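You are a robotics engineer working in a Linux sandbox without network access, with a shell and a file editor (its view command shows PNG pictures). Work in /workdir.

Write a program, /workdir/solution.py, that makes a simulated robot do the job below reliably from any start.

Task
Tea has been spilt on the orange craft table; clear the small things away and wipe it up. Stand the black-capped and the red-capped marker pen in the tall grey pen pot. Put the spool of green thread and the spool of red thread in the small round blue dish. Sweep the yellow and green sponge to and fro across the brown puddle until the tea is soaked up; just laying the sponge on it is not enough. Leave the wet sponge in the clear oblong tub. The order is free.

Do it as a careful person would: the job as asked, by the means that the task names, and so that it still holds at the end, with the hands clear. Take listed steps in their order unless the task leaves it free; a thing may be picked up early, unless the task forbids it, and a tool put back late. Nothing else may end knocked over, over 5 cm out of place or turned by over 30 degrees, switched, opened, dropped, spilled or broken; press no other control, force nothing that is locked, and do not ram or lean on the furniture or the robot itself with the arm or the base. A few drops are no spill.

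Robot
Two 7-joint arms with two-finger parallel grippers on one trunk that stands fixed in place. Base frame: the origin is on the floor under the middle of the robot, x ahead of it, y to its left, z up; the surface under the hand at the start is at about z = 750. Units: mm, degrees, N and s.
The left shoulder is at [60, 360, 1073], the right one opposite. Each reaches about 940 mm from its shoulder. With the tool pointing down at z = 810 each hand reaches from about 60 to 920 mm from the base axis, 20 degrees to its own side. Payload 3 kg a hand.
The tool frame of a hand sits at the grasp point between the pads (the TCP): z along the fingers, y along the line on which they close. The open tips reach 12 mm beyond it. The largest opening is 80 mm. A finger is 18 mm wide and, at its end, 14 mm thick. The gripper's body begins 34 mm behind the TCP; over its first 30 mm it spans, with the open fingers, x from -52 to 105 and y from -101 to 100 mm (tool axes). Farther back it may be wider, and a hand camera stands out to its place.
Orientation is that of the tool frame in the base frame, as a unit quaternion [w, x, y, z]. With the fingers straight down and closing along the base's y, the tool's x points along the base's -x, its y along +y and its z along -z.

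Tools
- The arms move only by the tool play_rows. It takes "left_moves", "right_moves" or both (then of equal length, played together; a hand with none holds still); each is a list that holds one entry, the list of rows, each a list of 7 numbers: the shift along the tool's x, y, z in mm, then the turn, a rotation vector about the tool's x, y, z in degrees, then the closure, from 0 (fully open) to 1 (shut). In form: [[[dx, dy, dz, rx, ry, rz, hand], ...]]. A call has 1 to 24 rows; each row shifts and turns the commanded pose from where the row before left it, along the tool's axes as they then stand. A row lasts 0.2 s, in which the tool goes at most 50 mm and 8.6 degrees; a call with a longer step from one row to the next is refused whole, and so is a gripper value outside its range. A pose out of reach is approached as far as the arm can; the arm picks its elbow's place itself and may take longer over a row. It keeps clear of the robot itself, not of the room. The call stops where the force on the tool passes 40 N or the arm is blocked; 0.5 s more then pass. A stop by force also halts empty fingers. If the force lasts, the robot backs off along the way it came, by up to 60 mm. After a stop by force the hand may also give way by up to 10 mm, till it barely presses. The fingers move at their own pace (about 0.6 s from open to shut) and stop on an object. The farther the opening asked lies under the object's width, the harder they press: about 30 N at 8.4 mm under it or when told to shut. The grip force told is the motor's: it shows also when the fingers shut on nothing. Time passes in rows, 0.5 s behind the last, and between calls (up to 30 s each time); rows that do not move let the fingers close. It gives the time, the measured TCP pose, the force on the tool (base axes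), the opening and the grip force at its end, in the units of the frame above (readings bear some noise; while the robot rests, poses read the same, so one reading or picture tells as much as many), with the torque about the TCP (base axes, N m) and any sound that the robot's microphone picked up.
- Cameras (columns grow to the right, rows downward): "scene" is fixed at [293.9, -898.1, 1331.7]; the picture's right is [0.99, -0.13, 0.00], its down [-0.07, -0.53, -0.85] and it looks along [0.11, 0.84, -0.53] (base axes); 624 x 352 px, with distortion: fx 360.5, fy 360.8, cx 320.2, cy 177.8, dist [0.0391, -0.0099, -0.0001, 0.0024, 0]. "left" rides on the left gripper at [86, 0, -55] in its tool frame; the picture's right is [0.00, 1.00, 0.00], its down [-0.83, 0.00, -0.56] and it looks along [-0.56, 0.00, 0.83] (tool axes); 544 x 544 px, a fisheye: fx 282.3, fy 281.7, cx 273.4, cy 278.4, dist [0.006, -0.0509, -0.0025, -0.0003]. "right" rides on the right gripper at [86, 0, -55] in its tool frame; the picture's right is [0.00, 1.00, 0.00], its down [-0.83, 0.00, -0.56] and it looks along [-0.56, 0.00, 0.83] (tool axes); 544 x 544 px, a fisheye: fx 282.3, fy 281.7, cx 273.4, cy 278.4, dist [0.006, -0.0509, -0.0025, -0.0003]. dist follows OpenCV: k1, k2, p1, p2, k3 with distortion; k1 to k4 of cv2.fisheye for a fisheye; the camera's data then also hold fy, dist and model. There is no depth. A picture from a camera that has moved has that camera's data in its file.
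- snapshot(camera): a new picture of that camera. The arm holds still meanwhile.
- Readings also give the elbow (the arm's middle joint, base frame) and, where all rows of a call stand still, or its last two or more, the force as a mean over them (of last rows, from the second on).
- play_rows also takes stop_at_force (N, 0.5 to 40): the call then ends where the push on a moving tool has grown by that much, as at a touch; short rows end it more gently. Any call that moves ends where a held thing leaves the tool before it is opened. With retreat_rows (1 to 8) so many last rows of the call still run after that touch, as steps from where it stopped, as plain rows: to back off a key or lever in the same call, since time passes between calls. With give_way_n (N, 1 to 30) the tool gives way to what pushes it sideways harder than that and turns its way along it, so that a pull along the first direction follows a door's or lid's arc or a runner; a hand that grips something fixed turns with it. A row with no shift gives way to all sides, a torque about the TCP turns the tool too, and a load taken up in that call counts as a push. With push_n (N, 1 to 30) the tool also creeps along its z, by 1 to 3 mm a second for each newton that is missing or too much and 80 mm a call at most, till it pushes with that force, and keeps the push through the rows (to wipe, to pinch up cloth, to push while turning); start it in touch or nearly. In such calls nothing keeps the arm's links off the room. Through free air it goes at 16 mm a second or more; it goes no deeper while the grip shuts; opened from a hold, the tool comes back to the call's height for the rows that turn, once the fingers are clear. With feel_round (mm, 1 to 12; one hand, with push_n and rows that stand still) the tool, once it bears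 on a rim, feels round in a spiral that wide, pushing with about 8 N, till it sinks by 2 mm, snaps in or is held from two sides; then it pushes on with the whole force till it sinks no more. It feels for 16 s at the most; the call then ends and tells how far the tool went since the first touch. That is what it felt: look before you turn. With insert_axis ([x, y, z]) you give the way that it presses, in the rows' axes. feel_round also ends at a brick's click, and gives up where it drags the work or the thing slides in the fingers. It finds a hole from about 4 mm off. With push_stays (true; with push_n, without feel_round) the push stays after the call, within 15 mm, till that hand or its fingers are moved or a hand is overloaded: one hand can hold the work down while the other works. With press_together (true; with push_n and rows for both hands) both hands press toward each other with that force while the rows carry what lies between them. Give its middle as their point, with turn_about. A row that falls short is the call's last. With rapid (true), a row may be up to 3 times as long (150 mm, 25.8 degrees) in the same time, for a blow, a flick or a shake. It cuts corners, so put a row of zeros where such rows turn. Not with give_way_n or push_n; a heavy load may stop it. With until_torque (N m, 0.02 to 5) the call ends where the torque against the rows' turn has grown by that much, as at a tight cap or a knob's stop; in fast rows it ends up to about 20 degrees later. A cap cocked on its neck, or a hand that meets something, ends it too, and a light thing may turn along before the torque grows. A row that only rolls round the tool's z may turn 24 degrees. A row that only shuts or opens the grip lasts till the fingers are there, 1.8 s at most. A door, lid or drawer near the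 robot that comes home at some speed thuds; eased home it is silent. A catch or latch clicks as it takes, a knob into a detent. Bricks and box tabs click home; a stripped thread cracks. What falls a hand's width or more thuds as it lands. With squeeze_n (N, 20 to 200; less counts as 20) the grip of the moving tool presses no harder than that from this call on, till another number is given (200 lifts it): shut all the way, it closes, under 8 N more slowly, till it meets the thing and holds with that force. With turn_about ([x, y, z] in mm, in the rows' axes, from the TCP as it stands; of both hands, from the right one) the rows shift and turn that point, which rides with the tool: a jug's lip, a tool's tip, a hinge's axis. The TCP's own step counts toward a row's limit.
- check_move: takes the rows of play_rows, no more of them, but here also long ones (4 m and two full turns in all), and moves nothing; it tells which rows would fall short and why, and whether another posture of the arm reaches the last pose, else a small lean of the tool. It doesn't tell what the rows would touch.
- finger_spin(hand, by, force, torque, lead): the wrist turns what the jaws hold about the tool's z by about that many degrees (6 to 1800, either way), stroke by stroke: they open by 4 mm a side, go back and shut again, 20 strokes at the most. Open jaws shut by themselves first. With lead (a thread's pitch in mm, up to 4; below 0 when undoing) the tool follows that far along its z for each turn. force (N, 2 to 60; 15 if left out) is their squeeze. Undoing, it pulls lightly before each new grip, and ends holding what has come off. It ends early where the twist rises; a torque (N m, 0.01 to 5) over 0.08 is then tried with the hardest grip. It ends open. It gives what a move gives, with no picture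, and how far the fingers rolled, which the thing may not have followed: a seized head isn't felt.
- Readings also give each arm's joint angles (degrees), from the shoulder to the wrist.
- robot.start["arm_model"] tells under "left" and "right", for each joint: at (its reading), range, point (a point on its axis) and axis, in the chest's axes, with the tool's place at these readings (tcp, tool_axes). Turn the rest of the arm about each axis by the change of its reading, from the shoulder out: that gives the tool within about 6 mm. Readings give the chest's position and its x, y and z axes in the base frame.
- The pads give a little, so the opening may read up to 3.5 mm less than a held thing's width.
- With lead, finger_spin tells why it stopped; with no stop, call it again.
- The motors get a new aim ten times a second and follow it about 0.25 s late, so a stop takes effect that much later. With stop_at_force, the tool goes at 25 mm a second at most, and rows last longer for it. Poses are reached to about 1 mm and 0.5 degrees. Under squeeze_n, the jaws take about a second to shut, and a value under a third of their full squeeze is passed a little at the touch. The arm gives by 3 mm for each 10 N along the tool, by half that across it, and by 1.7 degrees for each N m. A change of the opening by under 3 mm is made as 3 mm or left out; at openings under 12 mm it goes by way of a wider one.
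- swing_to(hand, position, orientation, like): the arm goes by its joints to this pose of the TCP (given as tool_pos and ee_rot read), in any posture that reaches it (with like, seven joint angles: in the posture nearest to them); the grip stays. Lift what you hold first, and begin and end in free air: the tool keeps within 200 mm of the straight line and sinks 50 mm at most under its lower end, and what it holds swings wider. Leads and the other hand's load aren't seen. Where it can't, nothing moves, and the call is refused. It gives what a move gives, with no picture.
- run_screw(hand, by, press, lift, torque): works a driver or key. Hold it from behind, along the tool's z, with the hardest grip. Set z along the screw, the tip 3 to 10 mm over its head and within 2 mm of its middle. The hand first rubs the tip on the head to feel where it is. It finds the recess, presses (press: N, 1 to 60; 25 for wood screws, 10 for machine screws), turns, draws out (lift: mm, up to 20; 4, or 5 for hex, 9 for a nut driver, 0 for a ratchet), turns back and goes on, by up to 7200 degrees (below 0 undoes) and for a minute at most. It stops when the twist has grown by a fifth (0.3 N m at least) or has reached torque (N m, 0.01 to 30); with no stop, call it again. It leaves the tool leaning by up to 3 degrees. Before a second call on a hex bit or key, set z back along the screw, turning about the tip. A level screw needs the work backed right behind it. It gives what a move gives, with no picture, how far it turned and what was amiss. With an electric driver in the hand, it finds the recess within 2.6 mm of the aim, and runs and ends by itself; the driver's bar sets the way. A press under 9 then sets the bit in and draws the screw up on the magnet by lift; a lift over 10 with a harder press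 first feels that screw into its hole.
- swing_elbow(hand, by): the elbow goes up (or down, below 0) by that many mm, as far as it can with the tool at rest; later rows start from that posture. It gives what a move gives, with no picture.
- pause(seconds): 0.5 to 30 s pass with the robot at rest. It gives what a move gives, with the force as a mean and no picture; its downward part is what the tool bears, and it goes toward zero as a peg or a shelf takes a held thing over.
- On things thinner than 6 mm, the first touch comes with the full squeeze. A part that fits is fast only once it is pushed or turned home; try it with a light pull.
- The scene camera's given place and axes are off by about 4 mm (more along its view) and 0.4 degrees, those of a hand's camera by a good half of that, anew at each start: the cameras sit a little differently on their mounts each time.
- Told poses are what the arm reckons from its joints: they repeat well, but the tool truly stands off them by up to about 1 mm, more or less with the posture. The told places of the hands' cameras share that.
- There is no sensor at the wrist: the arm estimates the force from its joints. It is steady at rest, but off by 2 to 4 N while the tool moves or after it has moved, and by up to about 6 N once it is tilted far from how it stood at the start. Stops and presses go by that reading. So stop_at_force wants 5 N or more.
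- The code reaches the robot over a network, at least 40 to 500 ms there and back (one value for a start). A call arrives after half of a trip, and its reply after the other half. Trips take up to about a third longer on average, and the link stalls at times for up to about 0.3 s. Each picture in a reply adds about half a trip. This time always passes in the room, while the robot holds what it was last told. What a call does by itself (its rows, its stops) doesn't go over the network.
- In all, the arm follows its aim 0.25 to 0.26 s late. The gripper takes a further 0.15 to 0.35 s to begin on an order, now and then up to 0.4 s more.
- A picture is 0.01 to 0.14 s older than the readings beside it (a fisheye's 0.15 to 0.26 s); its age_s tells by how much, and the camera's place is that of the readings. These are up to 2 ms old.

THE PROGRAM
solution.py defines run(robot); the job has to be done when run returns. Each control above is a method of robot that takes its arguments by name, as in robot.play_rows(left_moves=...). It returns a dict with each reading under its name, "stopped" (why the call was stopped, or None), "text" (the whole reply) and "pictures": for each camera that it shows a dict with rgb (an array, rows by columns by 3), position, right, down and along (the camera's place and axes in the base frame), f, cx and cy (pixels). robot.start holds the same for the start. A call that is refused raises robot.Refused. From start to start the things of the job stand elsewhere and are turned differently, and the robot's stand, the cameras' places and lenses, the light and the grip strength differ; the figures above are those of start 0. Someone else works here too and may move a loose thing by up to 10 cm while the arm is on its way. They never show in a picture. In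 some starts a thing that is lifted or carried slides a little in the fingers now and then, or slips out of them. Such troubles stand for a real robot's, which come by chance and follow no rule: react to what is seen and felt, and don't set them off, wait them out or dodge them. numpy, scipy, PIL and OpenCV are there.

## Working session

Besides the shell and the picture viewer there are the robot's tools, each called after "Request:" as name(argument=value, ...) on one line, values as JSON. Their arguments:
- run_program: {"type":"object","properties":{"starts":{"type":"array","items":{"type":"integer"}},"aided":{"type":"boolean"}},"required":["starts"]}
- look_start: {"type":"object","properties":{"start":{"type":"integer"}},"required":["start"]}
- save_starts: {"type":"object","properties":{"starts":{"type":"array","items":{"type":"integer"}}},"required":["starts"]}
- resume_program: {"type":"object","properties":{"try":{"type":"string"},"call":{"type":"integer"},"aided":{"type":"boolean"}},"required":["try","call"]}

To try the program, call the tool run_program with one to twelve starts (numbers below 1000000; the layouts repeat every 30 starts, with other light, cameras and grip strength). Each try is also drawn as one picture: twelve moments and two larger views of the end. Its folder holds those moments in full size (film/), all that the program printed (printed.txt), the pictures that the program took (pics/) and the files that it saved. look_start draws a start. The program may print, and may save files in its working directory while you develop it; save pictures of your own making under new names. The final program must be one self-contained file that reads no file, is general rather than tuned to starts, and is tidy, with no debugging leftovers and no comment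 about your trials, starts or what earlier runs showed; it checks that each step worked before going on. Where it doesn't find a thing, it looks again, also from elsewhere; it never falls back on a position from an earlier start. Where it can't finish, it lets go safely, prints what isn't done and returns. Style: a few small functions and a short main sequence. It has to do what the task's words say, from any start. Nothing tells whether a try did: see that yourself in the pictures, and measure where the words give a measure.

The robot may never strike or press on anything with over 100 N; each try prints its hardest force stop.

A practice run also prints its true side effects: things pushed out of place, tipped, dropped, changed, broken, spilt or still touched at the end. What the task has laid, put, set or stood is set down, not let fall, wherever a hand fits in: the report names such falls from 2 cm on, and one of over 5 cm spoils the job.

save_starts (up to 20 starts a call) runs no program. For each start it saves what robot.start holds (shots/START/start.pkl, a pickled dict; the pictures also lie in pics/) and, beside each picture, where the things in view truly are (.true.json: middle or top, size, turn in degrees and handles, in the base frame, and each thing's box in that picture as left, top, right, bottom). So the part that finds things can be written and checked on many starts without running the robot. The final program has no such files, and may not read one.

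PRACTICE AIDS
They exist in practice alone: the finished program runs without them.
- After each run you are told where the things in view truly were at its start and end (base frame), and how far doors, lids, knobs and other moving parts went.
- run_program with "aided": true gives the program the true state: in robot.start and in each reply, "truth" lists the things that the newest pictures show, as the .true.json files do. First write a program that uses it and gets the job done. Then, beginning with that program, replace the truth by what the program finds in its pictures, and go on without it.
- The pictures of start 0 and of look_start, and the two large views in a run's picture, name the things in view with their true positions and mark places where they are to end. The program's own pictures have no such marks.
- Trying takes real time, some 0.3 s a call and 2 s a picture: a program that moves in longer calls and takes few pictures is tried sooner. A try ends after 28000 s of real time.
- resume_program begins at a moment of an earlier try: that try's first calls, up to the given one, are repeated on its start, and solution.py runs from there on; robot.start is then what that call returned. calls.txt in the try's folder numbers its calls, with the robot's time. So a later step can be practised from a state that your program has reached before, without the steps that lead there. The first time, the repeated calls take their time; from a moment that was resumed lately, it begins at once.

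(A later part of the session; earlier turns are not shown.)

Request:
run_program(starts=[133,149,132,134,135,137], aided=true)

```text
start 133: the program ran to its end; ended at 715 s after 357 calls; force stops 0; side effects: none; picture: runs/015_start133/film.png
truly, at the start (base frame, mm): marker pen middle [710.0, 205.0, 759.0], turned 1.0 degrees; pen pot middle [643.0, 642.0, 799.0], turned -98.0 degrees; marker pen middle [826.0, 404.0, 759.0], turned -135.0 degrees; thread spool middle [722.0, -312.0, 771.0], turned 100.0 degrees; dish for yarn ends middle [676.0, -468.0, 773.0], turned 93.0 degrees; thread spool middle [801.0, 73.0, 771.0], turned 89.0 degrees; sponge middle [757.0, -231.0, 766.0]; plastic tub middle [630.0, -300.0, 780.0], turned 90.0 degrees
truly, at the end (base frame, mm): marker pen middle [653.0, 634.0, 818.0], turned -41.0 degrees; pen pot middle [643.0, 642.0, 799.0], turned -98.0 degrees; marker pen middle [619.0, 630.0, 821.0], turned -8.0 degrees; thread spool middle [692.0, -469.0, 779.0], turned 99.0 degrees; dish for yarn ends middle [676.0, -468.0, 773.0], turned 93.0 degrees; thread spool middle [659.0, -463.0, 779.0], turned -115.0 degrees; sponge middle [630.0, -311.0, 770.0]; plastic tub middle [630.0, -300.0, 780.0], turned 90.0 degrees
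rr0.3 ok F[ 0  3 -1] w47.9/2.7 q5-7 [-50  75 -44] model b72 r-46 sp182
    #339 t681 r move{'stop_at_force': 10} n2 -> (629,-302,836) lean(-47,0) yaw90 err0.9 ok F[2 2 2] w48.1/2.8 q5-7 [-55  69 -36] model b65 r-38 sp177
    #340 t683 r move{'step': 1.5, 'stop_at_force': 6} n1 -> (630,-301,830) lean(-47,0) yaw90 err0.6 ok F[-1  2  2] w48.1/3.7 q5-7 [-55  69 -36] model b65 r-38 sp174
    #341 look 75 right tub L0.66
    #342 fingers 76 -> w76.2 f0.0
    #343 t688 r move{'step': 25} n2 -> (629,-296,940) lean(-5,-0) yaw90 err1.1 ok F[ 1 -2  1] w76.2/0.0 q5-7 [-13  46 -74] model b46 r-78 sp227
  inspect ['right', 'sponge']
    #344 look 76 right 
    find tub: (629.4,-300.9,780.5) z[0.00,0.00,1.00] L0.83 err [-0.6 -0.9  0.5]
    find sponge: (629.4,-310.7,766.0) z[0.00,0.00,1.00] L0.84 err [-0.6  0.3 -4. ]
survey []
  #345 t693 r move n7 -> (481,-480,1100) lean(0,10) yaw-0 err1.0 ok F[1 2 0] w80.1/0.0 q5-7 [ -1  76 -16] model b76 r-14 sp260
  #346 t697 l move n9 -> (562,170,1099) lean(0,10) yaw-0 err1.7 ok F[ 0  0 -2] w79.7/0.0 q5-7 [ 3 78 19] model b78 r18 sp177
  #347 look 77 left 
  #348 t700 l move n6 -> (699,331,1081) lean(0,10) yaw0 err1.8 ok F[ 2  0 -2] w79.7/0.0 q5-7 [ 1 83  2] model b83 r3 sp88
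  #349 look 78 left 
  #350 t704 l move n7 -> (479,480,1100) lean(-0,10) yaw0 err0.7 ok F[ 2 -1  1] w79.7/0.1 q5-7 [ -5  76 -12] model b76 r-14 sp263
  #351 look 79 left 
  #352 t708 r move n9 -> (559,-170,1100) lean(-0,10) yaw0 err1.2 ok F[ 1 -1 -1] w80.1/0.0 q5-7 [ 2 77 19] model b77 r19 sp180
  #353 look 80 right 
  #354 t711 r move n6 -> (700,-330,1080) lean(0,10) yaw0 err0.5 ok F[ 0 -2  0] w80.1/0.1 q5-7 [-8 84  8] model b83 r2 sp87
  #355 look 81 right 
  #356 t715 r move n7 -> (480,-480,1101) lean(0,10) yaw0 err1.4 ok F[ 2 -1  0] w80.1/0.0 q5-7 [  0  76 -17] model b76 r-14 sp262
  #357 look 82 right 
  find pot: (644.0,641.1,799.0) z[0.00,0.00,1.00] L0.69 err [ 1.  -0.9  0. ]
  find dish: (674.5,-467.6,773.0) z[0.00,0.00,1.00] L0.83 err [-1.5  0.4  0. ]
  find tub: (629.5,-300.1,780.5) z[0.00,0.00,1.00] L0.90 err [-0.5 -0.1  0.5]
  find black pen: (653.9,632.6,818.7) z[0.29,-0.32,0.90] L0.53 err [ 0.9 -1.4  0.7]
  find red pen: (622.7,641.9,820.9) z[-0.08,-0.36,0.93] L0.51 err [ 3.7 11.9 -0.1]
  find green spool: (691.8,-469.5,779.2) z[0.00,0.00,1.00] L0.73 err [-0.2 -0.5  0.2]
  find red spool: (658.1,-463.5,779.2) z[0.00,0.00,1.00] L0.66 err [-0.9 -0.5  0.2]
  find sponge: NONE
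not done: the tea is not seen to be wiped up
calls 357 pictures 82 cpu 114

start 149: the program ran to its end; ended at 395 s after 198 calls; force stops 0; side effects: none; picture: runs/015_start149/film.png
truly, at the start (base frame, mm): marker pen middle [655.0, 262.0, 759.0], turned 31.0 degrees; pen pot middle [672.0, 377.0, 799.0], turned 134.0 degrees; marker pen middle [785.0, 452.0, 759.0], turned 109.0 degrees; thread spool middle [578.0, -267.0, 771.0], turned -128.0 degrees; dish for yarn ends middle [762.0, -261.0, 773.0], turned -132.0 degrees; thread spool middle [559.0, -45.0, 771.0], turned -141.0 degrees; sponge middle [649.0, -117.0, 766.0]; plastic tub middle [687.0, -500.0, 780.0], turned -102.0 degrees
truly, at the end (base frame, mm): marker pen middle [673.0, 364.0, 818.0], turned -74.0 degrees; pen pot middle [672.0, 377.0, 799.0], turned 134.0 degrees; marker pen middle [696.0, 387.0, 821.0], turned -100.0 degrees; thread spool middle [741.0, -262.0, 779.0], turned -112.0 degrees; dish for yarn ends middle [762.0, -261.0, 773.0], turned -132.0 degrees; thread spool middle [773.0, -265.0, 779.0], turned 8.0 degrees; sponge middle [685.0, -507.0, 770.0]; plastic tub middle [687.0, -500.0, 780.0], turned -102.0 degrees
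F[-1  0  0] w47.7/3.2 q5-7 [-57  76 -50] model b71 r-53 sp135
    #180 t363 r move{'stop_at_force': 10} n2 -> (688,-500,837) lean(-46,10) yaw78 err0.6 ok F[0 0 0] w47.7/3.7 q5-7 [-62  71 -43] model b65 r-46 sp128
    #181 t365 r move{'step': 1.5, 'stop_at_force': 6} n1 -> (687,-501,830) lean(-46,10) yaw78 err0.8 ok F[-1  0  1] w47.9/3.4 q5-7 [-62  71 -42] model b65 r-45 sp128
    #182 look 43 right tub L0.66
    #183 fingers 76 -> w75.9 f0.1
    #184 t369 r move{'step': 25} n2 -> (689,-499,939) lean(-5,1) yaw78 err1.3 ok F[ 0  1 -1] w75.9/0.1 q5-7 [-24  54 -75] model b51 r-85 sp157
  inspect ['right', 'sponge']
    #185 look 44 right 
    find tub: (687.3,-499.8,780.5) z[0.00,0.00,1.00] L0.84 err [0.3 0.2 0.5]
    find sponge: (685.6,-507.1,770.0) z[0.00,0.00,1.00] L0.83 err [ 0.6 -0.1  0. ]
survey []
  #186 t374 r move n7 -> (479,-480,1099) lean(0,10) yaw0 err1.2 ok F[0 1 0] w79.9/0.1 q5-7 [  4  75 -21] model b75 r-15 sp265
  #187 t378 l move n9 -> (561,170,1100) lean(-0,10) yaw0 err0.6 ok F[0 1 0] w79.9/0.2 q5-7 [ 4 77 18] model b77 r19 sp179
  #188 look 45 left 
  #189 t381 l move n6 -> (700,330,1081) lean(0,10) yaw-0 err0.8 ok F[0 0 0] w79.9/0.0 q5-7 [10 84 -4] model b83 r2 sp88
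  #190 look 46 left 
  #191 t384 l move n7 -> (480,479,1101) lean(-0,10) yaw0 err1.3 ok F[0 0 0] w79.9/0.1 q5-7 [-10  77  -6] model b76 r-14 sp261
  #192 look 47 left 
  #193 t388 r move n9 -> (562,-171,1100) lean(0,10) yaw-0 err1.8 ok F[ 1  0 -1] w79.9/0.1 q5-7 [ 1 78 21] model b78 r19 sp177
  #194 look 48 right 
  #195 t391 r move n6 -> (700,-331,1081) lean(0,10) yaw-0 err1.0 ok F[ 0  0 -1] w79.9/0.1 q5-7 [-17  85  13] model b83 r3 sp88
  #196 look 49 right 
  #197 t395 r move n7 -> (480,-481,1101) lean(-0,10) yaw-0 err1.2 ok F[ 0 -1  0] w79.9/0.1 q5-7 [  6  76 -22] model b76 r-14 sp263
  #198 look 50 right 
  find pot: (673.0,377.6,799.0) z[0.00,0.00,1.00] L0.73 err [1.  0.6 0. ]
  find dish: (760.8,-261.4,773.0) z[0.00,0.00,1.00] L0.75 err [-1.2 -0.4  0. ]
  find tub: (686.5,-500.6,780.5) z[0.00,0.00,1.00] L0.87 err [-0.5 -0.6  0.5]
  find black pen: (674.3,364.3,819.3) z[0.11,-0.40,0.91] L0.70 err [1.3 0.3 1.3]
  find red pen: (696.1,386.1,825.5) z[-0.03,-0.02,1.00] L0.65 err [ 0.1 -0.9  4.5]
  find green spool: (740.0,-262.5,779.2) z[0.00,0.00,1.00] L0.58 err [-1.  -0.5  0.2]
  find red spool: (771.8,-266.5,779.2) z[0.00,0.00,1.00] L0.55 err [-1.2 -1.5  0.2]
  find sponge: (683.5,-508.0,770.0) z[0.00,0.00,1.00] L0.39 err [-1.5 -1.   0. ]
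done
calls 198 pictures 50 cpu 75

start 132: the program ran to its end; ended at 448 s after 197 calls; force stops 0; side effects: none; picture: runs/015_start132/film.png
truly, at the start (base frame, mm): marker pen middle [761.0, 255.0, 759.0], turned 122.0 degrees; pen pot middle [613.0, 463.0, 799.0], turned 160.0 degrees; marker pen middle [684.0, 123.0, 759.0], turned 91.0 degrees; thread spool middle [838.0, -81.0, 771.0], turned -94.0 degrees; dish for yarn ends middle [718.0, -558.0, 773.0], turned -142.0 degrees; thread spool middle [635.0, -30.0, 771.0], turned -103.0 degrees; sponge middle [788.0, -205.0, 766.0]; plastic tub middle [805.0, -366.0, 780.0], turned -116.0 degrees
truly, at the end (base frame, mm): marker pen middle [602.0, 455.0, 819.0], turned -143.0 degrees; pen pot middle [613.0, 463.0, 799.0], turned 160.0 degrees; marker pen middle [608.0, 490.0, 822.0], turned -86.0 degrees; thread spool middle [725.0, -539.0, 779.0], turned -45.0 degrees; dish for yarn ends middle [718.0, -558.0, 773.0], turned -142.0 degrees; thread spool middle [705.0, -571.0, 779.0], turned -44.0 degrees; sponge middle [809.0, -357.0, 770.0]; plastic tub middle [805.0, -366.0, 780.0], turned -116.0 degrees
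 r move n1 -> (806,-364,940) lean(42,-20) yaw-116 err0.9 ok F[ 0 -1  0] w48.0/3.1 q5-7 [66 58 69] model b54 r71 sp97
    #179 t414 r move{'stop_at_force': 10} n2 -> (806,-364,836) lean(43,-20) yaw-116 err0.5 ok F[ 0 -1  0] w48.0/3.1 q5-7 [71 54 61] model b51 r62 sp87
    #180 t416 r move{'step': 1.5, 'stop_at_force': 6} n1 -> (806,-364,830) lean(42,-20) yaw-116 err1.2 ok F[-1  0  1] w48.0/3.1 q5-7 [71 54 60] model b50 r61 sp87
    #181 look 40 right tub L0.54
    #182 fingers 76 -> w76.0 f0.1
    #183 t421 r move{'step': 25} n2 -> (808,-364,940) lean(4,-2) yaw-115 err0.4 ok F[ 0 -1  1] w76.0/0.1 q5-7 [ 28  64 100] model b60 r111 sp62
  inspect ['right', 'sponge']
    #184 look 41 right 
    find tub: (805.1,-364.6,780.5) z[0.00,0.00,1.00] L0.83 err [0.1 1.4 0.5]
    find sponge: (809.0,-356.8,766.0) z[0.00,0.00,1.00] L0.86 err [-0.   0.2 -4. ]
survey []
  #185 t426 r move n10 -> (479,-480,1099) lean(0,10) yaw-0 err1.7 ok F[ 1 -2  0] w80.0/0.1 q5-7 [-11  76  -6] model b76 r-14 sp264
  #186 t430 l move n9 -> (561,170,1099) lean(0,10) yaw0 err1.9 ok F[ 0 -1  1] w80.0/0.1 q5-7 [ 4 77 18] model b77 r19 sp178
  #187 look 42 left 
  #188 t434 l move n6 -> (699,331,1080) lean(0,10) yaw0 err1.0 ok F[-1 -2  1] w80.0/0.0 q5-7 [ 9 84 -2] model b83 r3 sp88
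  #189 look 43 left 
  #190 t437 l move n7 -> (480,480,1100) lean(0,10) yaw-0 err0.5 ok F[0 0 0] w80.0/0.2 q5-7 [-10  77  -8] model b76 r-14 sp263
  #191 look 44 left 
  #192 t442 r move n9 -> (559,-169,1100) lean(-0,10) yaw0 err1.2 ok F[ 2 -1 -1] w80.0/0.0 q5-7 [ 4 77 18] model b77 r19 sp179
  #193 look 45 right 
  #194 t445 r move n6 -> (700,-331,1081) lean(-0,10) yaw0 err1.2 ok F[0 0 0] w80.0/0.1 q5-7 [ 9 84 -3] model b83 r2 sp87
  #195 look 46 right 
  #196 t448 r move n7 -> (479,-479,1100) lean(-0,10) yaw0 err1.1 ok F[ 1  1 -1] w80.0/0.0 q5-7 [-10  76  -8] model b76 r-14 sp263
  #197 look 47 right 
  find pot: (613.6,463.8,799.0) z[0.00,0.00,1.00] L0.71 err [0.6 0.8 0. ]
  find dish: (716.6,-556.5,773.0) z[0.00,0.00,1.00] L0.78 err [-1.4  1.5  0. ]
  find tub: (804.9,-365.6,780.5) z[0.00,0.00,1.00] L0.83 err [-0.1  0.4  0.5]
  find black pen: (602.7,453.7,819.3) z[-0.34,-0.25,0.91] L0.62 err [ 0.7 -1.3  0.3]
  find red pen: (612.3,478.0,824.0) z[-0.08,0.19,0.98] L0.47 err [  4.3 -12.    2. ]
  find green spool: (724.1,-538.9,779.2) z[0.00,0.00,1.00] L0.65 err [-0.9  0.1  0.2]
  find red spool: (704.6,-570.8,779.2) z[0.00,0.00,1.00] L0.62 err [-0.4  0.2  0.2]
  find sponge: NONE
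done
calls 197 pictures 47 cpu 83

start 134: the program ran to its end; ended at 705 s after 274 calls; force stops 0; side effects: none; picture: runs/015_start134/film.png
truly, at the start (base frame, mm): marker pen middle [539.0, 251.0, 759.0], turned -78.0 degrees; pen pot middle [691.0, 662.0, 799.0], turned 157.0 degrees; marker pen middle [730.0, 121.0, 759.0], turned -64.0 degrees; thread spool middle [682.0, -174.0, 771.0], turned 179.0 degrees; dish for yarn ends middle [694.0, -327.0, 773.0], turned -75.0 degrees; thread spool middle [598.0, -148.0, 771.0], turned 179.0 degrees; sponge middle [751.0, -74.0, 766.0]; plastic tub middle [542.0, -315.0, 780.0], turned 6.0 degrees
truly, at the end (base frame, mm): marker pen middle [691.0, 649.0, 818.0], turned -78.0 degrees; pen pot middle [691.0, 662.0, 799.0], turned 157.0 degrees; marker pen middle [707.0, 680.0, 821.0], turned -71.0 degrees; thread spool middle [676.0, -329.0, 779.0], turned 179.0 degrees; dish for yarn ends middle [694.0, -327.0, 773.0], turned -75.0 degrees; thread spool middle [698.0, -309.0, 779.0], turned 74.0 degrees; sponge middle [542.0, -316.0, 770.0]; plastic tub middle [542.0, -315.0, 780.0], turned 6.0 degrees
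,58) yaw6 err0.9 ok F[2 2 2] w47.9/3.0 q5-7 [-10 112  10] model b111 r-0 sp111
    #256 t672 r move{'stop_at_force': 10} n2 -> (536,-313,834) lean(-7,58) yaw6 err0.9 ok F[2 2 1] w47.9/3.0 q5-7 [-14 104  11] model b102 r-0 sp109
    #257 t674 r move{'step': 1.5, 'stop_at_force': 6} n1 -> (535,-314,827) lean(-6,58) yaw7 err0.2 ok F[1 2 1] w47.9/2.9 q5-7 [-14 103  11] model b101 r-1 sp110
    #258 look 85 right tub L0.31
    #259 fingers 76 -> w75.9 f0.0
    #260 t679 r move{'step': 25} n2 -> (536,-315,938) lean(-1,5) yaw6 err0.4 ok F[-1  1  0] w75.9/0.1 q5-7 [-2 47  1] model b47 r-0 sp301
  inspect ['right', 'sponge']
    #261 look 86 right 
    find tub: (541.6,-315.0,780.5) z[0.00,0.00,1.00] L0.80 err [-0.4 -0.   0.5]
    find sponge: (541.0,-316.8,770.0) z[0.00,0.00,1.00] L0.86 err [-1.  -0.8  0. ]
survey []
  #262 t683 r move n6 -> (479,-480,1100) lean(-0,10) yaw0 err1.0 ok F[ 1  0 -1] w79.9/0.0 q5-7 [  2  76 -19] model b76 r-14 sp264
  #263 t687 l move n9 -> (561,170,1099) lean(0,10) yaw0 err1.4 ok F[0 1 1] w79.9/0.1 q5-7 [ 2 77 20] model b78 r19 sp177
  #264 look 87 left 
  #265 t690 l move n6 -> (699,330,1080) lean(0,10) yaw0 err0.6 ok F[ 1 -1  0] w79.9/0.0 q5-7 [-12  84  10] model b83 r3 sp88
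  #266 look 88 left 
  #267 t694 l move n7 -> (480,480,1100) lean(0,10) yaw0 err0.6 ok F[ 2 -2 -1] w79.9/0.0 q5-7 [  2  76 -18] model b76 r-14 sp263
  #268 look 89 left 
  #269 t698 r move n9 -> (561,-170,1100) lean(-0,10) yaw-0 err1.1 ok F[-1 -2  1] w79.9/0.0 q5-7 [ 2 77 20] model b78 r19 sp177
  #270 look 90 right 
  #271 t701 r move n6 -> (700,-330,1080) lean(-0,10) yaw0 err0.4 ok F[ 0 -1  2] w79.9/0.1 q5-7 [-13  84  10] model b83 r2 sp87
  #272 look 91 right 
  #273 t705 r move n7 -> (479,-479,1099) lean(-0,10) yaw-0 err1.8 ok F[0 0 2] w79.9/0.1 q5-7 [  4  76 -20] model b76 r-14 sp264
  #274 look 92 right 
  find pot: (692.3,661.8,799.0) z[0.00,0.00,1.00] L0.71 err [ 1.3 -0.2  0. ]
  find dish: (692.5,-327.5,773.0) z[0.00,0.00,1.00] L0.82 err [-1.5 -0.5  0. ]
  find tub: (541.8,-315.9,780.5) z[0.00,0.00,1.00] L0.76 err [-0.2 -0.9  0.5]
  find black pen: (692.7,647.1,817.9) z[0.07,-0.46,0.89] L0.67 err [ 1.7 -1.9 -0.1]
  find red pen: (699.3,670.9,824.4) z[0.18,0.01,0.98] L0.47 err [-7.7 -9.1  3.4]
  find green spool: (675.9,-329.9,779.2) z[0.00,0.00,1.00] L0.70 err [-0.1 -0.9  0.2]
  find red spool: (696.6,-311.3,779.2) z[0.00,0.00,1.00] L0.56 err [-1.4 -2.3  0.2]
  find sponge: NONE
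not done: the tea is not seen to be wiped up
calls 274 pictures 92 cpu 204

start 135: the program ran to its end; ended at 696 s after 345 calls; force stops 0; side effects: none; picture: runs/015_start135/film.png
truly, at the start (base frame, mm): marker pen middle [799.0, 93.0, 759.0], turned -64.0 degrees; pen pot middle [559.0, 448.0, 799.0], turned -58.0 degrees; marker pen middle [839.0, 316.0, 759.0], turned 2.0 degrees; thread spool middle [807.0, -362.0, 771.0], turned 30.0 degrees; dish for yarn ends middle [600.0, -411.0, 773.0], turned -51.0 degrees; thread spool middle [771.0, -115.0, 771.0], turned -111.0 degrees; sponge middle [618.0, -136.0, 766.0]; plastic tub middle [655.0, -641.0, 780.0], turned 158.0 degrees
truly, at the end (base frame, mm): marker pen middle [556.0, 442.0, 815.0], turned -80.0 degrees; pen pot middle [559.0, 448.0, 799.0], turned -58.0 degrees; marker pen middle [584.0, 452.0, 821.0], turned -113.0 degrees; thread spool middle [622.0, -413.0, 779.0], turned 30.0 degrees; dish for yarn ends middle [600.0, -411.0, 773.0], turned -51.0 degrees; thread spool middle [583.0, -411.0, 779.0], turned -112.0 degrees; sponge middle [645.0, -637.0, 770.0]; plastic tub middle [655.0, -641.0, 780.0], turned 158.0 degrees
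 lean(12,30) yaw-21 err0.5 ok F[ 2 -2  0] w48.6/3.0 q5-7 [  7 104  -8] model b104 r-3 sp26
    #327 t664 r move{'stop_at_force': 10} n2 -> (648,-638,836) lean(12,31) yaw-22 err0.7 ok F[ 2 -2  0] w48.6/2.7 q5-7 [ 8 95 -7] model b95 r-3 sp29
    #328 t666 r move{'step': 1.5, 'stop_at_force': 6} n1 -> (648,-638,829) lean(12,31) yaw-22 err0.6 ok F[ 1 -1  0] w48.6/3.2 q5-7 [ 8 94 -7] model b94 r-3 sp29
    #329 look 69 right tub L0.51
    #330 fingers 76 -> w76.5 f0.2
    #331 t670 r move{'step': 25} n2 -> (649,-637,938) lean(2,5) yaw-22 err1.0 ok F[1 1 1] w76.5/0.1 q5-7 [ 9 59 -8] model b59 r-3 sp133
  inspect ['right', 'sponge']
    #332 look 70 right 
    find tub: (654.9,-640.3,780.5) z[0.00,0.00,1.00] L0.84 err [-0.1  0.7  0.5]
    find sponge: (645.8,-637.4,766.0) z[0.00,0.00,1.00] L0.80 err [ 0.8 -0.4 -4. ]
survey []
  #333 t674 r move n6 -> (480,-480,1100) lean(0,10) yaw-0 err0.5 ok F[0 0 1] w79.9/0.1 q5-7 [ -5  76 -11] model b76 r-14 sp261
  #334 t678 l move n9 -> (559,170,1101) lean(0,10) yaw0 err1.0 ok F[ 0 -2  0] w79.9/0.0 q5-7 [ 3 78 19] model b78 r19 sp179
  #335 look 71 left 
  #336 t681 l move n6 -> (701,329,1079) lean(0,10) yaw-0 err1.4 ok F[ 1 -1 -1] w79.9/0.1 q5-7 [ 2 83  1] model b83 r2 sp86
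  #337 look 72 left 
  #338 t685 l move n7 -> (480,480,1099) lean(-0,10) yaw0 err0.6 ok F[ 2  0 -1] w79.9/0.1 q5-7 [ -6  76 -11] model b76 r-14 sp263
  #339 look 73 left 
  #340 t689 r move n9 -> (559,-169,1099) lean(-0,10) yaw0 err1.6 ok F[0 0 0] w79.9/0.2 q5-7 [ 3 77 19] model b77 r19 sp179
  #341 look 74 right 
  #342 t692 r move n6 -> (700,-330,1079) lean(1,10) yaw-0 err0.7 ok F[1 0 0] w79.9/0.1 q5-7 [ 1 83  2] model b83 r2 sp88
  #343 look 75 right 
  #344 t696 r move n7 -> (481,-480,1100) lean(-0,10) yaw-0 err0.7 ok F[0 1 0] w79.9/0.1 q5-7 [ -5  76 -12] model b76 r-14 sp262
  #345 look 76 right 
  find pot: (561.7,447.1,799.0) z[0.00,0.00,1.00] L0.69 err [ 2.7 -0.9  0. ]
  find dish: (599.0,-410.8,773.0) z[0.00,0.00,1.00] L0.81 err [-1.   0.2  0. ]
  find tub: (654.6,-641.6,780.5) z[0.00,0.00,1.00] L0.82 err [-0.4 -0.6  0.5]
  find black pen: (559.8,440.7,815.1) z[0.08,-0.53,0.85] L0.69 err [ 3.8 -1.3  0.1]
  find red pen: (576.0,457.3,819.1) z[0.38,-0.20,0.90] L0.39 err [-8.   5.3 -1.9]
  find green spool: (621.3,-413.5,779.2) z[0.00,0.00,1.00] L0.85 err [-0.7 -0.5  0.2]
  find red spool: (582.3,-412.0,779.2) z[0.00,0.00,1.00] L0.79 err [-0.7 -1.   0.2]
  find sponge: NONE
not done: the tea is not seen to be wiped up
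calls 345 pictures 76 cpu 101

start 137: the program ran to its end; ended at 734 s after 353 calls; force stops 0; side effects: none; picture: runs/015_start137/film.png
truly, at the start (base frame, mm): marker pen middle [864.0, 406.0, 759.0], turned 6.0 degrees; pen pot middle [774.0, 582.0, 799.0], turned 20.0 degrees; marker pen middle [864.0, 506.0, 759.0], turned -90.0 degrees; thread spool middle [609.0, -175.0, 771.0], turned 11.0 degrees; dish for yarn ends middle [803.0, -501.0, 773.0], turned -129.0 degrees; thread spool middle [699.0, -167.0, 771.0], turned -97.0 degrees; sponge middle [744.0, -89.0, 766.0]; plastic tub middle [653.0, -286.0, 780.0], turned -24.0 degrees
truly, at the end (base frame, mm): marker pen middle [777.0, 570.0, 818.0], turned -72.0 degrees; pen pot middle [774.0, 582.0, 799.0], turned 20.0 degrees; marker pen middle [747.0, 583.0, 822.0], turned -30.0 degrees; thread spool middle [788.0, -491.0, 779.0], turned 12.0 degrees; dish for yarn ends middle [803.0, -501.0, 773.0], turned -129.0 degrees; thread spool middle [814.0, -511.0, 779.0], turned -95.0 degrees; sponge middle [645.0, -283.0, 770.0]; plastic tub middle [653.0, -286.0, 780.0], turned -24.0 degrees
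truly, parts that move: dial turns from 0 (shut) to 355 (open) degrees: 0 at the start, 0 to 0 on the way, 0 at the end
6  28] model b108 r23 sp49
    #335 t701 r move{'stop_at_force': 10} n2 -> (652,-285,836) lean(20,43) yaw-24 err0.9 ok F[ 0  0 -2] w48.4/3.3 q5-7 [10 98 25] model b99 r21 sp52
    #336 t703 r move{'step': 1.5, 'stop_at_force': 6} n1 -> (653,-285,830) lean(19,43) yaw-24 err0.5 ok F[ 0  0 -1] w48.4/3.5 q5-7 [10 97 25] model b99 r20 sp50
    #337 look 79 right tub L0.36
    #338 fingers 76 -> w76.4 f0.1
    #339 t708 r move{'step': 25} n2 -> (650,-285,940) lean(2,4) yaw-25 err1.0 ok F[ 0 -1  0] w76.4/0.1 q5-7 [ 0 53 32] model b53 r30 sp191
  inspect ['right', 'sponge']
    #340 look 80 right 
    find tub: (653.1,-284.8,780.5) z[0.00,0.00,1.00] L0.80 err [0.1 1.2 0.5]
    find sponge: (645.6,-281.5,770.0) z[0.00,0.00,1.00] L0.85 err [0.6 1.5 0. ]
survey []
  #341 t712 r move n7 -> (479,-480,1098) lean(0,10) yaw0 err1.8 ok F[-1 -2  0] w79.9/0.1 q5-7 [ -3  75 -14] model b75 r-14 sp264
  #342 t716 l move n9 -> (561,170,1101) lean(-0,10) yaw0 err1.0 ok F[ 2  0 -3] w79.9/0.0 q5-7 [ 4 77 19] model b77 r19 sp178
  #343 look 81 left 
  #344 t719 l move n6 -> (700,330,1078) lean(-0,10) yaw0 err1.6 ok F[ 1 -3 -2] w79.9/0.1 q5-7 [ 4 83  0] model b83 r2 sp87
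  #345 look 82 left 
  #346 t723 l move n7 -> (481,480,1102) lean(0,10) yaw-0 err2.0 ok F[ 1  0 -3] w79.9/0.1 q5-7 [ -7  76 -10] model b76 r-14 sp261
  #347 look 83 left 
  #348 t727 r move n9 -> (560,-171,1100) lean(0,10) yaw0 err0.6 ok F[-1 -2  0] w79.9/0.0 q5-7 [ 3 77 19] model b77 r18 sp179
  #349 look 84 right 
  #350 t730 r move n6 -> (700,-331,1080) lean(-0,10) yaw0 err0.7 ok F[-1 -1  0] w79.9/0.0 q5-7 [-3 83  4] model b83 r2 sp86
  #351 look 85 right 
  #352 t734 r move n7 -> (479,-479,1099) lean(-0,10) yaw-0 err1.5 ok F[ 0 -2  0] w79.9/0.0 q5-7 [ -2  75 -14] model b75 r-14 sp265
  #353 look 86 right 
  find pot: (774.9,582.6,799.0) z[0.00,0.00,1.00] L0.68 err [0.9 0.6 0. ]
  find dish: (800.7,-500.7,773.0) z[0.00,0.00,1.00] L0.78 err [-2.3  0.3  0. ]
  find tub: (651.6,-285.5,780.5) z[0.00,0.00,1.00] L0.82 err [-1.4  0.5  0.5]
  find black pen: (780.0,570.8,818.8) z[0.07,-0.43,0.90] L0.59 err [3.  0.8 0.8]
  find red pen: (747.5,581.5,825.5) z[-0.00,-0.01,1.00] L0.71 err [ 0.5 -1.5  3.5]
  find green spool: (786.3,-491.2,779.2) z[0.00,0.00,1.00] L0.55 err [-1.7 -0.2  0.2]
  find red spool: (812.2,-510.6,779.2) z[0.00,0.00,1.00] L0.47 err [-1.8  0.4  0.2]
  find sponge: (644.6,-283.1,766.0) z[0.00,0.00,1.00] L0.62 err [-0.4 -0.1 -4. ]
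not done: the tea is not seen to be wiped up
calls 353 pictures 86 cpu 139
```

```bash
cd /workdir && cat dev/log.sh; for r in 133 134 135 137; do echo == $r; grep -nE "tea [0-9]|SWEEP|WIPE|!!|trying|SET_ASIDE|PICK" runs/015_start$r/printed.txt | cut -c1-170; done
```

```text
#!/bin/bash
# short log: drops routine moves
grep -vE "^ *#[0-9]+ t[0-9]+ . move.* ok " /workdir/runs/*$1*/printed.txt | grep -vE "^ *(glance|inspect)|^ *#[0-9]+ look [0-9]+ (left|right) $" | sed -E 's/STOPPED stopped in row [0-9]+ \((left|right) hand\): /STOP /; s/; the commanded pose.*//' | cut -c1-${2:-150}
== 133
23:  tea 1219 spots (array([558., -36.]), array([804., 210.]))
25:  PICK ['left', 'black pen']  (call 13, cpu 18)
38:SET_ASIDE ['left']  (call 21, cpu 18)
49:  PICK ['left', 'black pen']  (call 28, cpu 19)
82:  PICK ['left', 'red pen']  (call 47, cpu 22)
98:  !! move Setback('the red pen slipped out')
99:  !! put_away Setback('the red pen slipped out')
101:trying again: the red pen slipped out
124:  PICK ['left', 'red pen']  (call 69, cpu 41)
161:  PICK ['right', 'green spool']  (call 90, cpu 48)
196:  PICK ['right', 'red spool']  (call 109, cpu 54)
231:WIPE_UP []  (call 131, cpu 60)
232:  PICK ['left', 'sponge']  (call 131, cpu 60)
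234:    !! best_option OutOfReach('the left hand has no way there')
235:    !! pick OutOfReach('the left hand has no way there')
236:  PICK ['right', 'sponge']  (call 132, cpu 60)
250:  SWEEP_TEA ['right']  (call 140, cpu 62)
260:  SET_ASIDE ['right']  (call 157, cpu 68)
271:  tea 257 spots (array([648., -60.]), array([810., 228.]))
272:  PICK ['left', 'sponge']  (call 166, cpu 69)
286:  SWEEP_TEA ['left']  (call 177, cpu 70)
294:  SET_ASIDE ['left']  (call 189, cpu 74)
305:  tea 22 spots (array([660., -66.]), array([708., -42.]))
306:  PICK ['right', 'sponge']  (call 198, cpu 78)
320:  SWEEP_TEA ['right']  (call 207, cpu 80)
324:  SET_ASIDE ['right']  (call 211, cpu 81)
335:  tea 21 spots (array([660., -66.]), array([702., -42.]))
336:  PICK ['right', 'sponge']  (call 220, cpu 82)
349:  SWEEP_TEA ['right']  (call 228, cpu 83)
353:  SET_ASIDE ['right']  (call 232, cpu 84)
364:  tea 21 spots (array([660., -66.]), array([702., -42.]))
365:  PICK ['right', 'sponge']  (call 241, cpu 85)
378:  SWEEP_TEA ['right']  (call 249, cpu 86)
382:  SET_ASIDE ['right']  (call 253, cpu 87)
393:  tea 23 spots (array([660., -66.]), array([702., -42.]))
394:  PICK ['right', 'sponge']  (call 262, cpu 88)
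407:  SWEEP_TEA ['right']  (call 270, cpu 89)
411:  SET_ASIDE ['right']  (call 274, cpu 90)
422:  tea 21 spots (array([660., -66.]), array([702., -42.]))
423:  PICK ['right', 'sponge']  (call 283, cpu 91)
436:  SWEEP_TEA ['right']  (call 291, cpu 92)
440:  SET_ASIDE ['right']  (call 295, cpu 93)
451:  tea 21 spots (array([660., -66.]), array([702., -42.]))
452:  PICK ['right', 'sponge']  (call 304, cpu 93)
465:  SWEEP_TEA ['right']  (call 312, cpu 94)
469:  SET_ASIDE ['right']  (call 316, cpu 95)
480:  tea 20 spots (array([660., -66.]), array([702., -42.]))
482:  PICK ['right', 'sponge']  (call 325, cpu 96)
== 134
23:  tea 1182 spots (array([504., -30.]), array([726., 222.]))
25:  PICK ['left', 'black pen']  (call 13, cpu 19)
58:  PICK ['left', 'red pen']  (call 32, cpu 22)
71:SET_ASIDE ['left']  (call 41, cpu 23)
82:  PICK ['left', 'red pen']  (call 48, cpu 23)
119:  PICK ['right', 'green spool']  (call 70, cpu 30)
152:  PICK ['right', 'red spool']  (call 89, cpu 33)
188:WIPE_UP []  (call 109, cpu 42)
189:  PICK ['left', 'sponge']  (call 109, cpu 42)
196:    !! best_option OutOfReach('the left hand has no way there')
197:    !! pick OutOfReach('the left hand has no way there')
198:  PICK ['right', 'sponge']  (call 114, cpu 42)
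200:    !! best_option OutOfReach('the right hand has no way there')
201:    !! pick OutOfReach('the right hand has no way there')
203:trying again: the right hand has no way there
225:  PICK ['left', 'sponge']  (call 128, cpu 59)
232:    !! best_option OutOfReach('the left hand has no way there')
233:    !! pick OutOfReach('the left hand has no way there')
234:  PICK ['right', 'sponge']  (call 132, cpu 60)
236:    !! best_option OutOfReach('the right hand has no way there')
237:    !! pick OutOfReach('the right hand has no way there')
239:trying again: the right hand has no way there
261:  PICK ['left', 'sponge']  (call 146, cpu 80)
268:    !! best_option OutOfReach('the left hand has no way there')
269:    !! pick OutOfReach('the left hand has no way there')
270:  PICK ['right', 'sponge']  (call 150, cpu 82)
272:    !! best_option OutOfReach('the right hand has no way there')
273:    !! pick OutOfReach('the right hand has no way there')
275:trying again: the right hand has no way there
297:  PICK ['left', 'sponge']  (call 164, cpu 99)
303:    !! best_option OutOfReach('the left hand has no way there')
304:    !! pick OutOfReach('the left hand has no way there')
305:  PICK ['right', 'sponge']  (call 168, cpu 100)
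307:    !! best_option OutOfReach('the right hand has no way there')
308:    !! pick OutOfReach('the right hand has no way there')
310:trying again: the right hand has no way there
332:  PICK ['left', 'sponge']  (call 182, cpu 117)
338:    !! best_option OutOfReach('the left hand has no way there')
339:    !! pick OutOfReach('the left hand has no way there')
340:  PICK ['right', 'sponge']  (call 186, cpu 118)
342:    !! best_option OutOfReach('the right hand has no way there')
343:    !! pick OutOfReach('the right hand has no way there')
345:trying again: the right hand has no way there
367:  PICK ['left', 'sponge']  (call 200, cpu 134)
373:    !! best_option OutOfReach('the left hand has no way there')
374:    !! pick OutOfReach('the left hand has no way there')
375:  PICK ['right', 'sponge']  (call 204, cpu 135)
377:    !! best_option OutOfReach('the right hand has no way there')
378:    !! pick OutOfReach('the right hand has no way there')
380:trying again: the right hand has no way there
402:  PICK ['left', 'sponge']  (call 218, cpu 163)
408:    !! best_option OutOfReach('the left hand has no way there')
409:    !! pick OutOfReach('the left hand has no way there')
410:  PICK ['right', 'sponge']  (call 222, cpu 164)
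412:    !! best_option OutOfReach('the right hand has no way there')
413:    !! pick OutOfReach('the right hand has no way there')
415:trying again: the right hand has no way there
437:  PICK ['left', 'sponge']  (call 236, cpu 183)
443:    !! best_option OutOfReach('the left hand has no way there')
444:    !! pick OutOfReach('the left hand has no way there')
445:  PICK ['right', 'sponge']  (call 240, cpu 183)
447:    !! best_option OutOfReach('the right hand has no way there')
448:    !! pick OutOfReach('the right hand has no way there')
450:  PICK ['right', 'sponge']  (call 242, cpu 184)
== 135
23:  tea 1222 spots (array([ 576., -132.]), array([804., 126.]))
25:  PICK ['left', 'black pen']  (call 13, cpu 19)
38:SET_ASIDE ['left']  (call 21, cpu 20)
49:  PICK ['left', 'black pen']  (call 28, cpu 20)
82:  PICK ['left', 'red pen']  (call 48, cpu 24)
95:SET_ASIDE ['left']  (call 56, cpu 25)
106:  PICK ['left', 'red pen']  (call 63, cpu 26)
143:  PICK ['right', 'green spool']  (call 86, cpu 32)
176:  PICK ['right', 'red spool']  (call 105, cpu 37)
207:WIPE_UP []  (call 123, cpu 41)
208:  PICK ['left', 'sponge']  (call 123, cpu 41)
223:  SWEEP_TEA ['left']  (call 133, cpu 43)
235:  SET_ASIDE ['left']  (call 153, cpu 49)
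246:  tea 24 spots (array([ 552., -150.]), array([666.,  66.]))
247:  PICK ['right', 'sponge']  (call 163, cpu 50)
261:  SWEEP_TEA ['right']  (call 173, cpu 52)
265:  SET_ASIDE ['right']  (call 178, cpu 54)
276:  tea 14 spots (array([ 612., -150.]), array([ 660., -120.]))
277:  PICK ['right', 'sponge']  (call 187, cpu 55)
290:  SWEEP_TEA ['right']  (call 195, cpu 57)
294:  SET_ASIDE ['right']  (call 199, cpu 58)
305:  tea 14 spots (array([ 612., -156.]), array([ 666., -120.]))
306:  PICK ['right', 'sponge']  (call 208, cpu 59)
319:  SWEEP_TEA ['right']  (call 216, cpu 61)
323:  SET_ASIDE ['right']  (call 220, cpu 63)
334:  tea 14 spots (array([ 612., -156.]), array([ 666., -120.]))
335:  PICK ['right', 'sponge']  (call 229, cpu 65)
349:  SWEEP_TEA ['right']  (call 237, cpu 66)
353:  SET_ASIDE ['right']  (call 241, cpu 67)
364:  tea 17 spots (array([ 612., -150.]), array([ 666., -120.]))
365:  PICK ['right', 'sponge']  (call 250, cpu 69)
378:  SWEEP_TEA ['right']  (call 258, cpu 70)
382:  SET_ASIDE ['right']  (call 262, cpu 71)
393:  tea 13 spots (array([ 612., -150.]), array([ 660., -120.]))
394:  PICK ['right', 'sponge']  (call 271, cpu 73)
407:  SWEEP_TEA ['right']  (call 279, cpu 74)
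411:  SET_ASIDE ['right']  (call 283, cpu 75)
422:  tea 22 spots (array([ 612., -150.]), array([ 660., -108.]))
423:  PICK ['right', 'sponge']  (call 292, cpu 76)
436:  SWEEP_TEA ['right']  (call 300, cpu 77)
440:  SET_ASIDE ['right']  (call 304, cpu 79)
451:  tea 11 spots (array([ 612., -150.]), array([ 660., -120.]))
453:  PICK ['right', 'sponge']  (call 313, cpu 80)
== 137
23:  tea 1163 spots (array([624., -54.]), array([852., 180.]))
25:  PICK ['left', 'black pen']  (call 13, cpu 19)
38:SET_ASIDE ['left']  (call 21, cpu 20)
49:  PICK ['left', 'black pen']  (call 28, cpu 21)
82:  PICK ['left', 'red pen']  (call 47, cpu 24)
148:  PICK ['right', 'green spool']  (call 84, cpu 54)
180:  PICK ['right', 'red spool']  (call 102, cpu 59)
211:WIPE_UP []  (call 120, cpu 63)
212:  PICK ['left', 'sponge']  (call 120, cpu 63)
226:  SWEEP_TEA ['left']  (call 130, cpu 64)
236:  SET_ASIDE ['left']  (call 147, cpu 69)
247:  tea 32 spots (array([654., -66.]), array([720., -48.]))
248:  PICK ['right', 'sponge']  (call 157, cpu 71)
262:  SWEEP_TEA ['right']  (call 166, cpu 72)
266:  SET_ASIDE ['right']  (call 170, cpu 73)
277:  tea 43 spots (array([648., -66.]), array([750., -54.]))
278:  PICK ['right', 'sponge']  (call 179, cpu 74)
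291:  SWEEP_TEA ['right']  (call 187, cpu 75)
295:  SET_ASIDE ['right']  (call 192, cpu 77)
306:  tea 31 spots (array([648., -78.]), array([750., -48.]))
307:  PICK ['right', 'sponge']  (call 201, cpu 79)
320:  SWEEP_TEA ['right']  (call 209, cpu 80)
324:  SET_ASIDE ['right']  (call 214, cpu 82)
335:  tea 43 spots (array([648., -78.]), array([750., -42.]))
336:  PICK ['right', 'sponge']  (call 223, cpu 86)
349:  SWEEP_TEA ['right']  (call 231, cpu 87)
352:    !! sweep_tea Setback('the sponge was held up')
354:trying again: the sponge was held up
356:    SET_ASIDE ['right']  (call 234, cpu 89)
387:  PICK ['right', 'sponge']  (call 254, cpu 107)
400:  SWEEP_TEA ['right']  (call 262, cpu 108)
404:  SET_ASIDE ['right']  (call 267, cpu 110)
415:  tea 44 spots (array([648., -78.]), array([750., -42.]))
416:  PICK ['right', 'sponge']  (call 276, cpu 112)
429:  SWEEP_TEA ['right']  (call 284, cpu 114)
433:  SET_ASIDE ['right']  (call 289, cpu 115)
444:  tea 35 spots (array([648., -78.]), array([750., -48.]))
445:  PICK ['right', 'sponge']  (call 298, cpu 117)
458:  SWEEP_TEA ['right']  (call 306, cpu 118)
462:  SET_ASIDE ['right']  (call 311, cpu 119)
473:  tea 4 spots (array([660., -84.]), array([666., -78.]))
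475:  PICK ['right', 'sponge']  (call 321, cpu 121)
```

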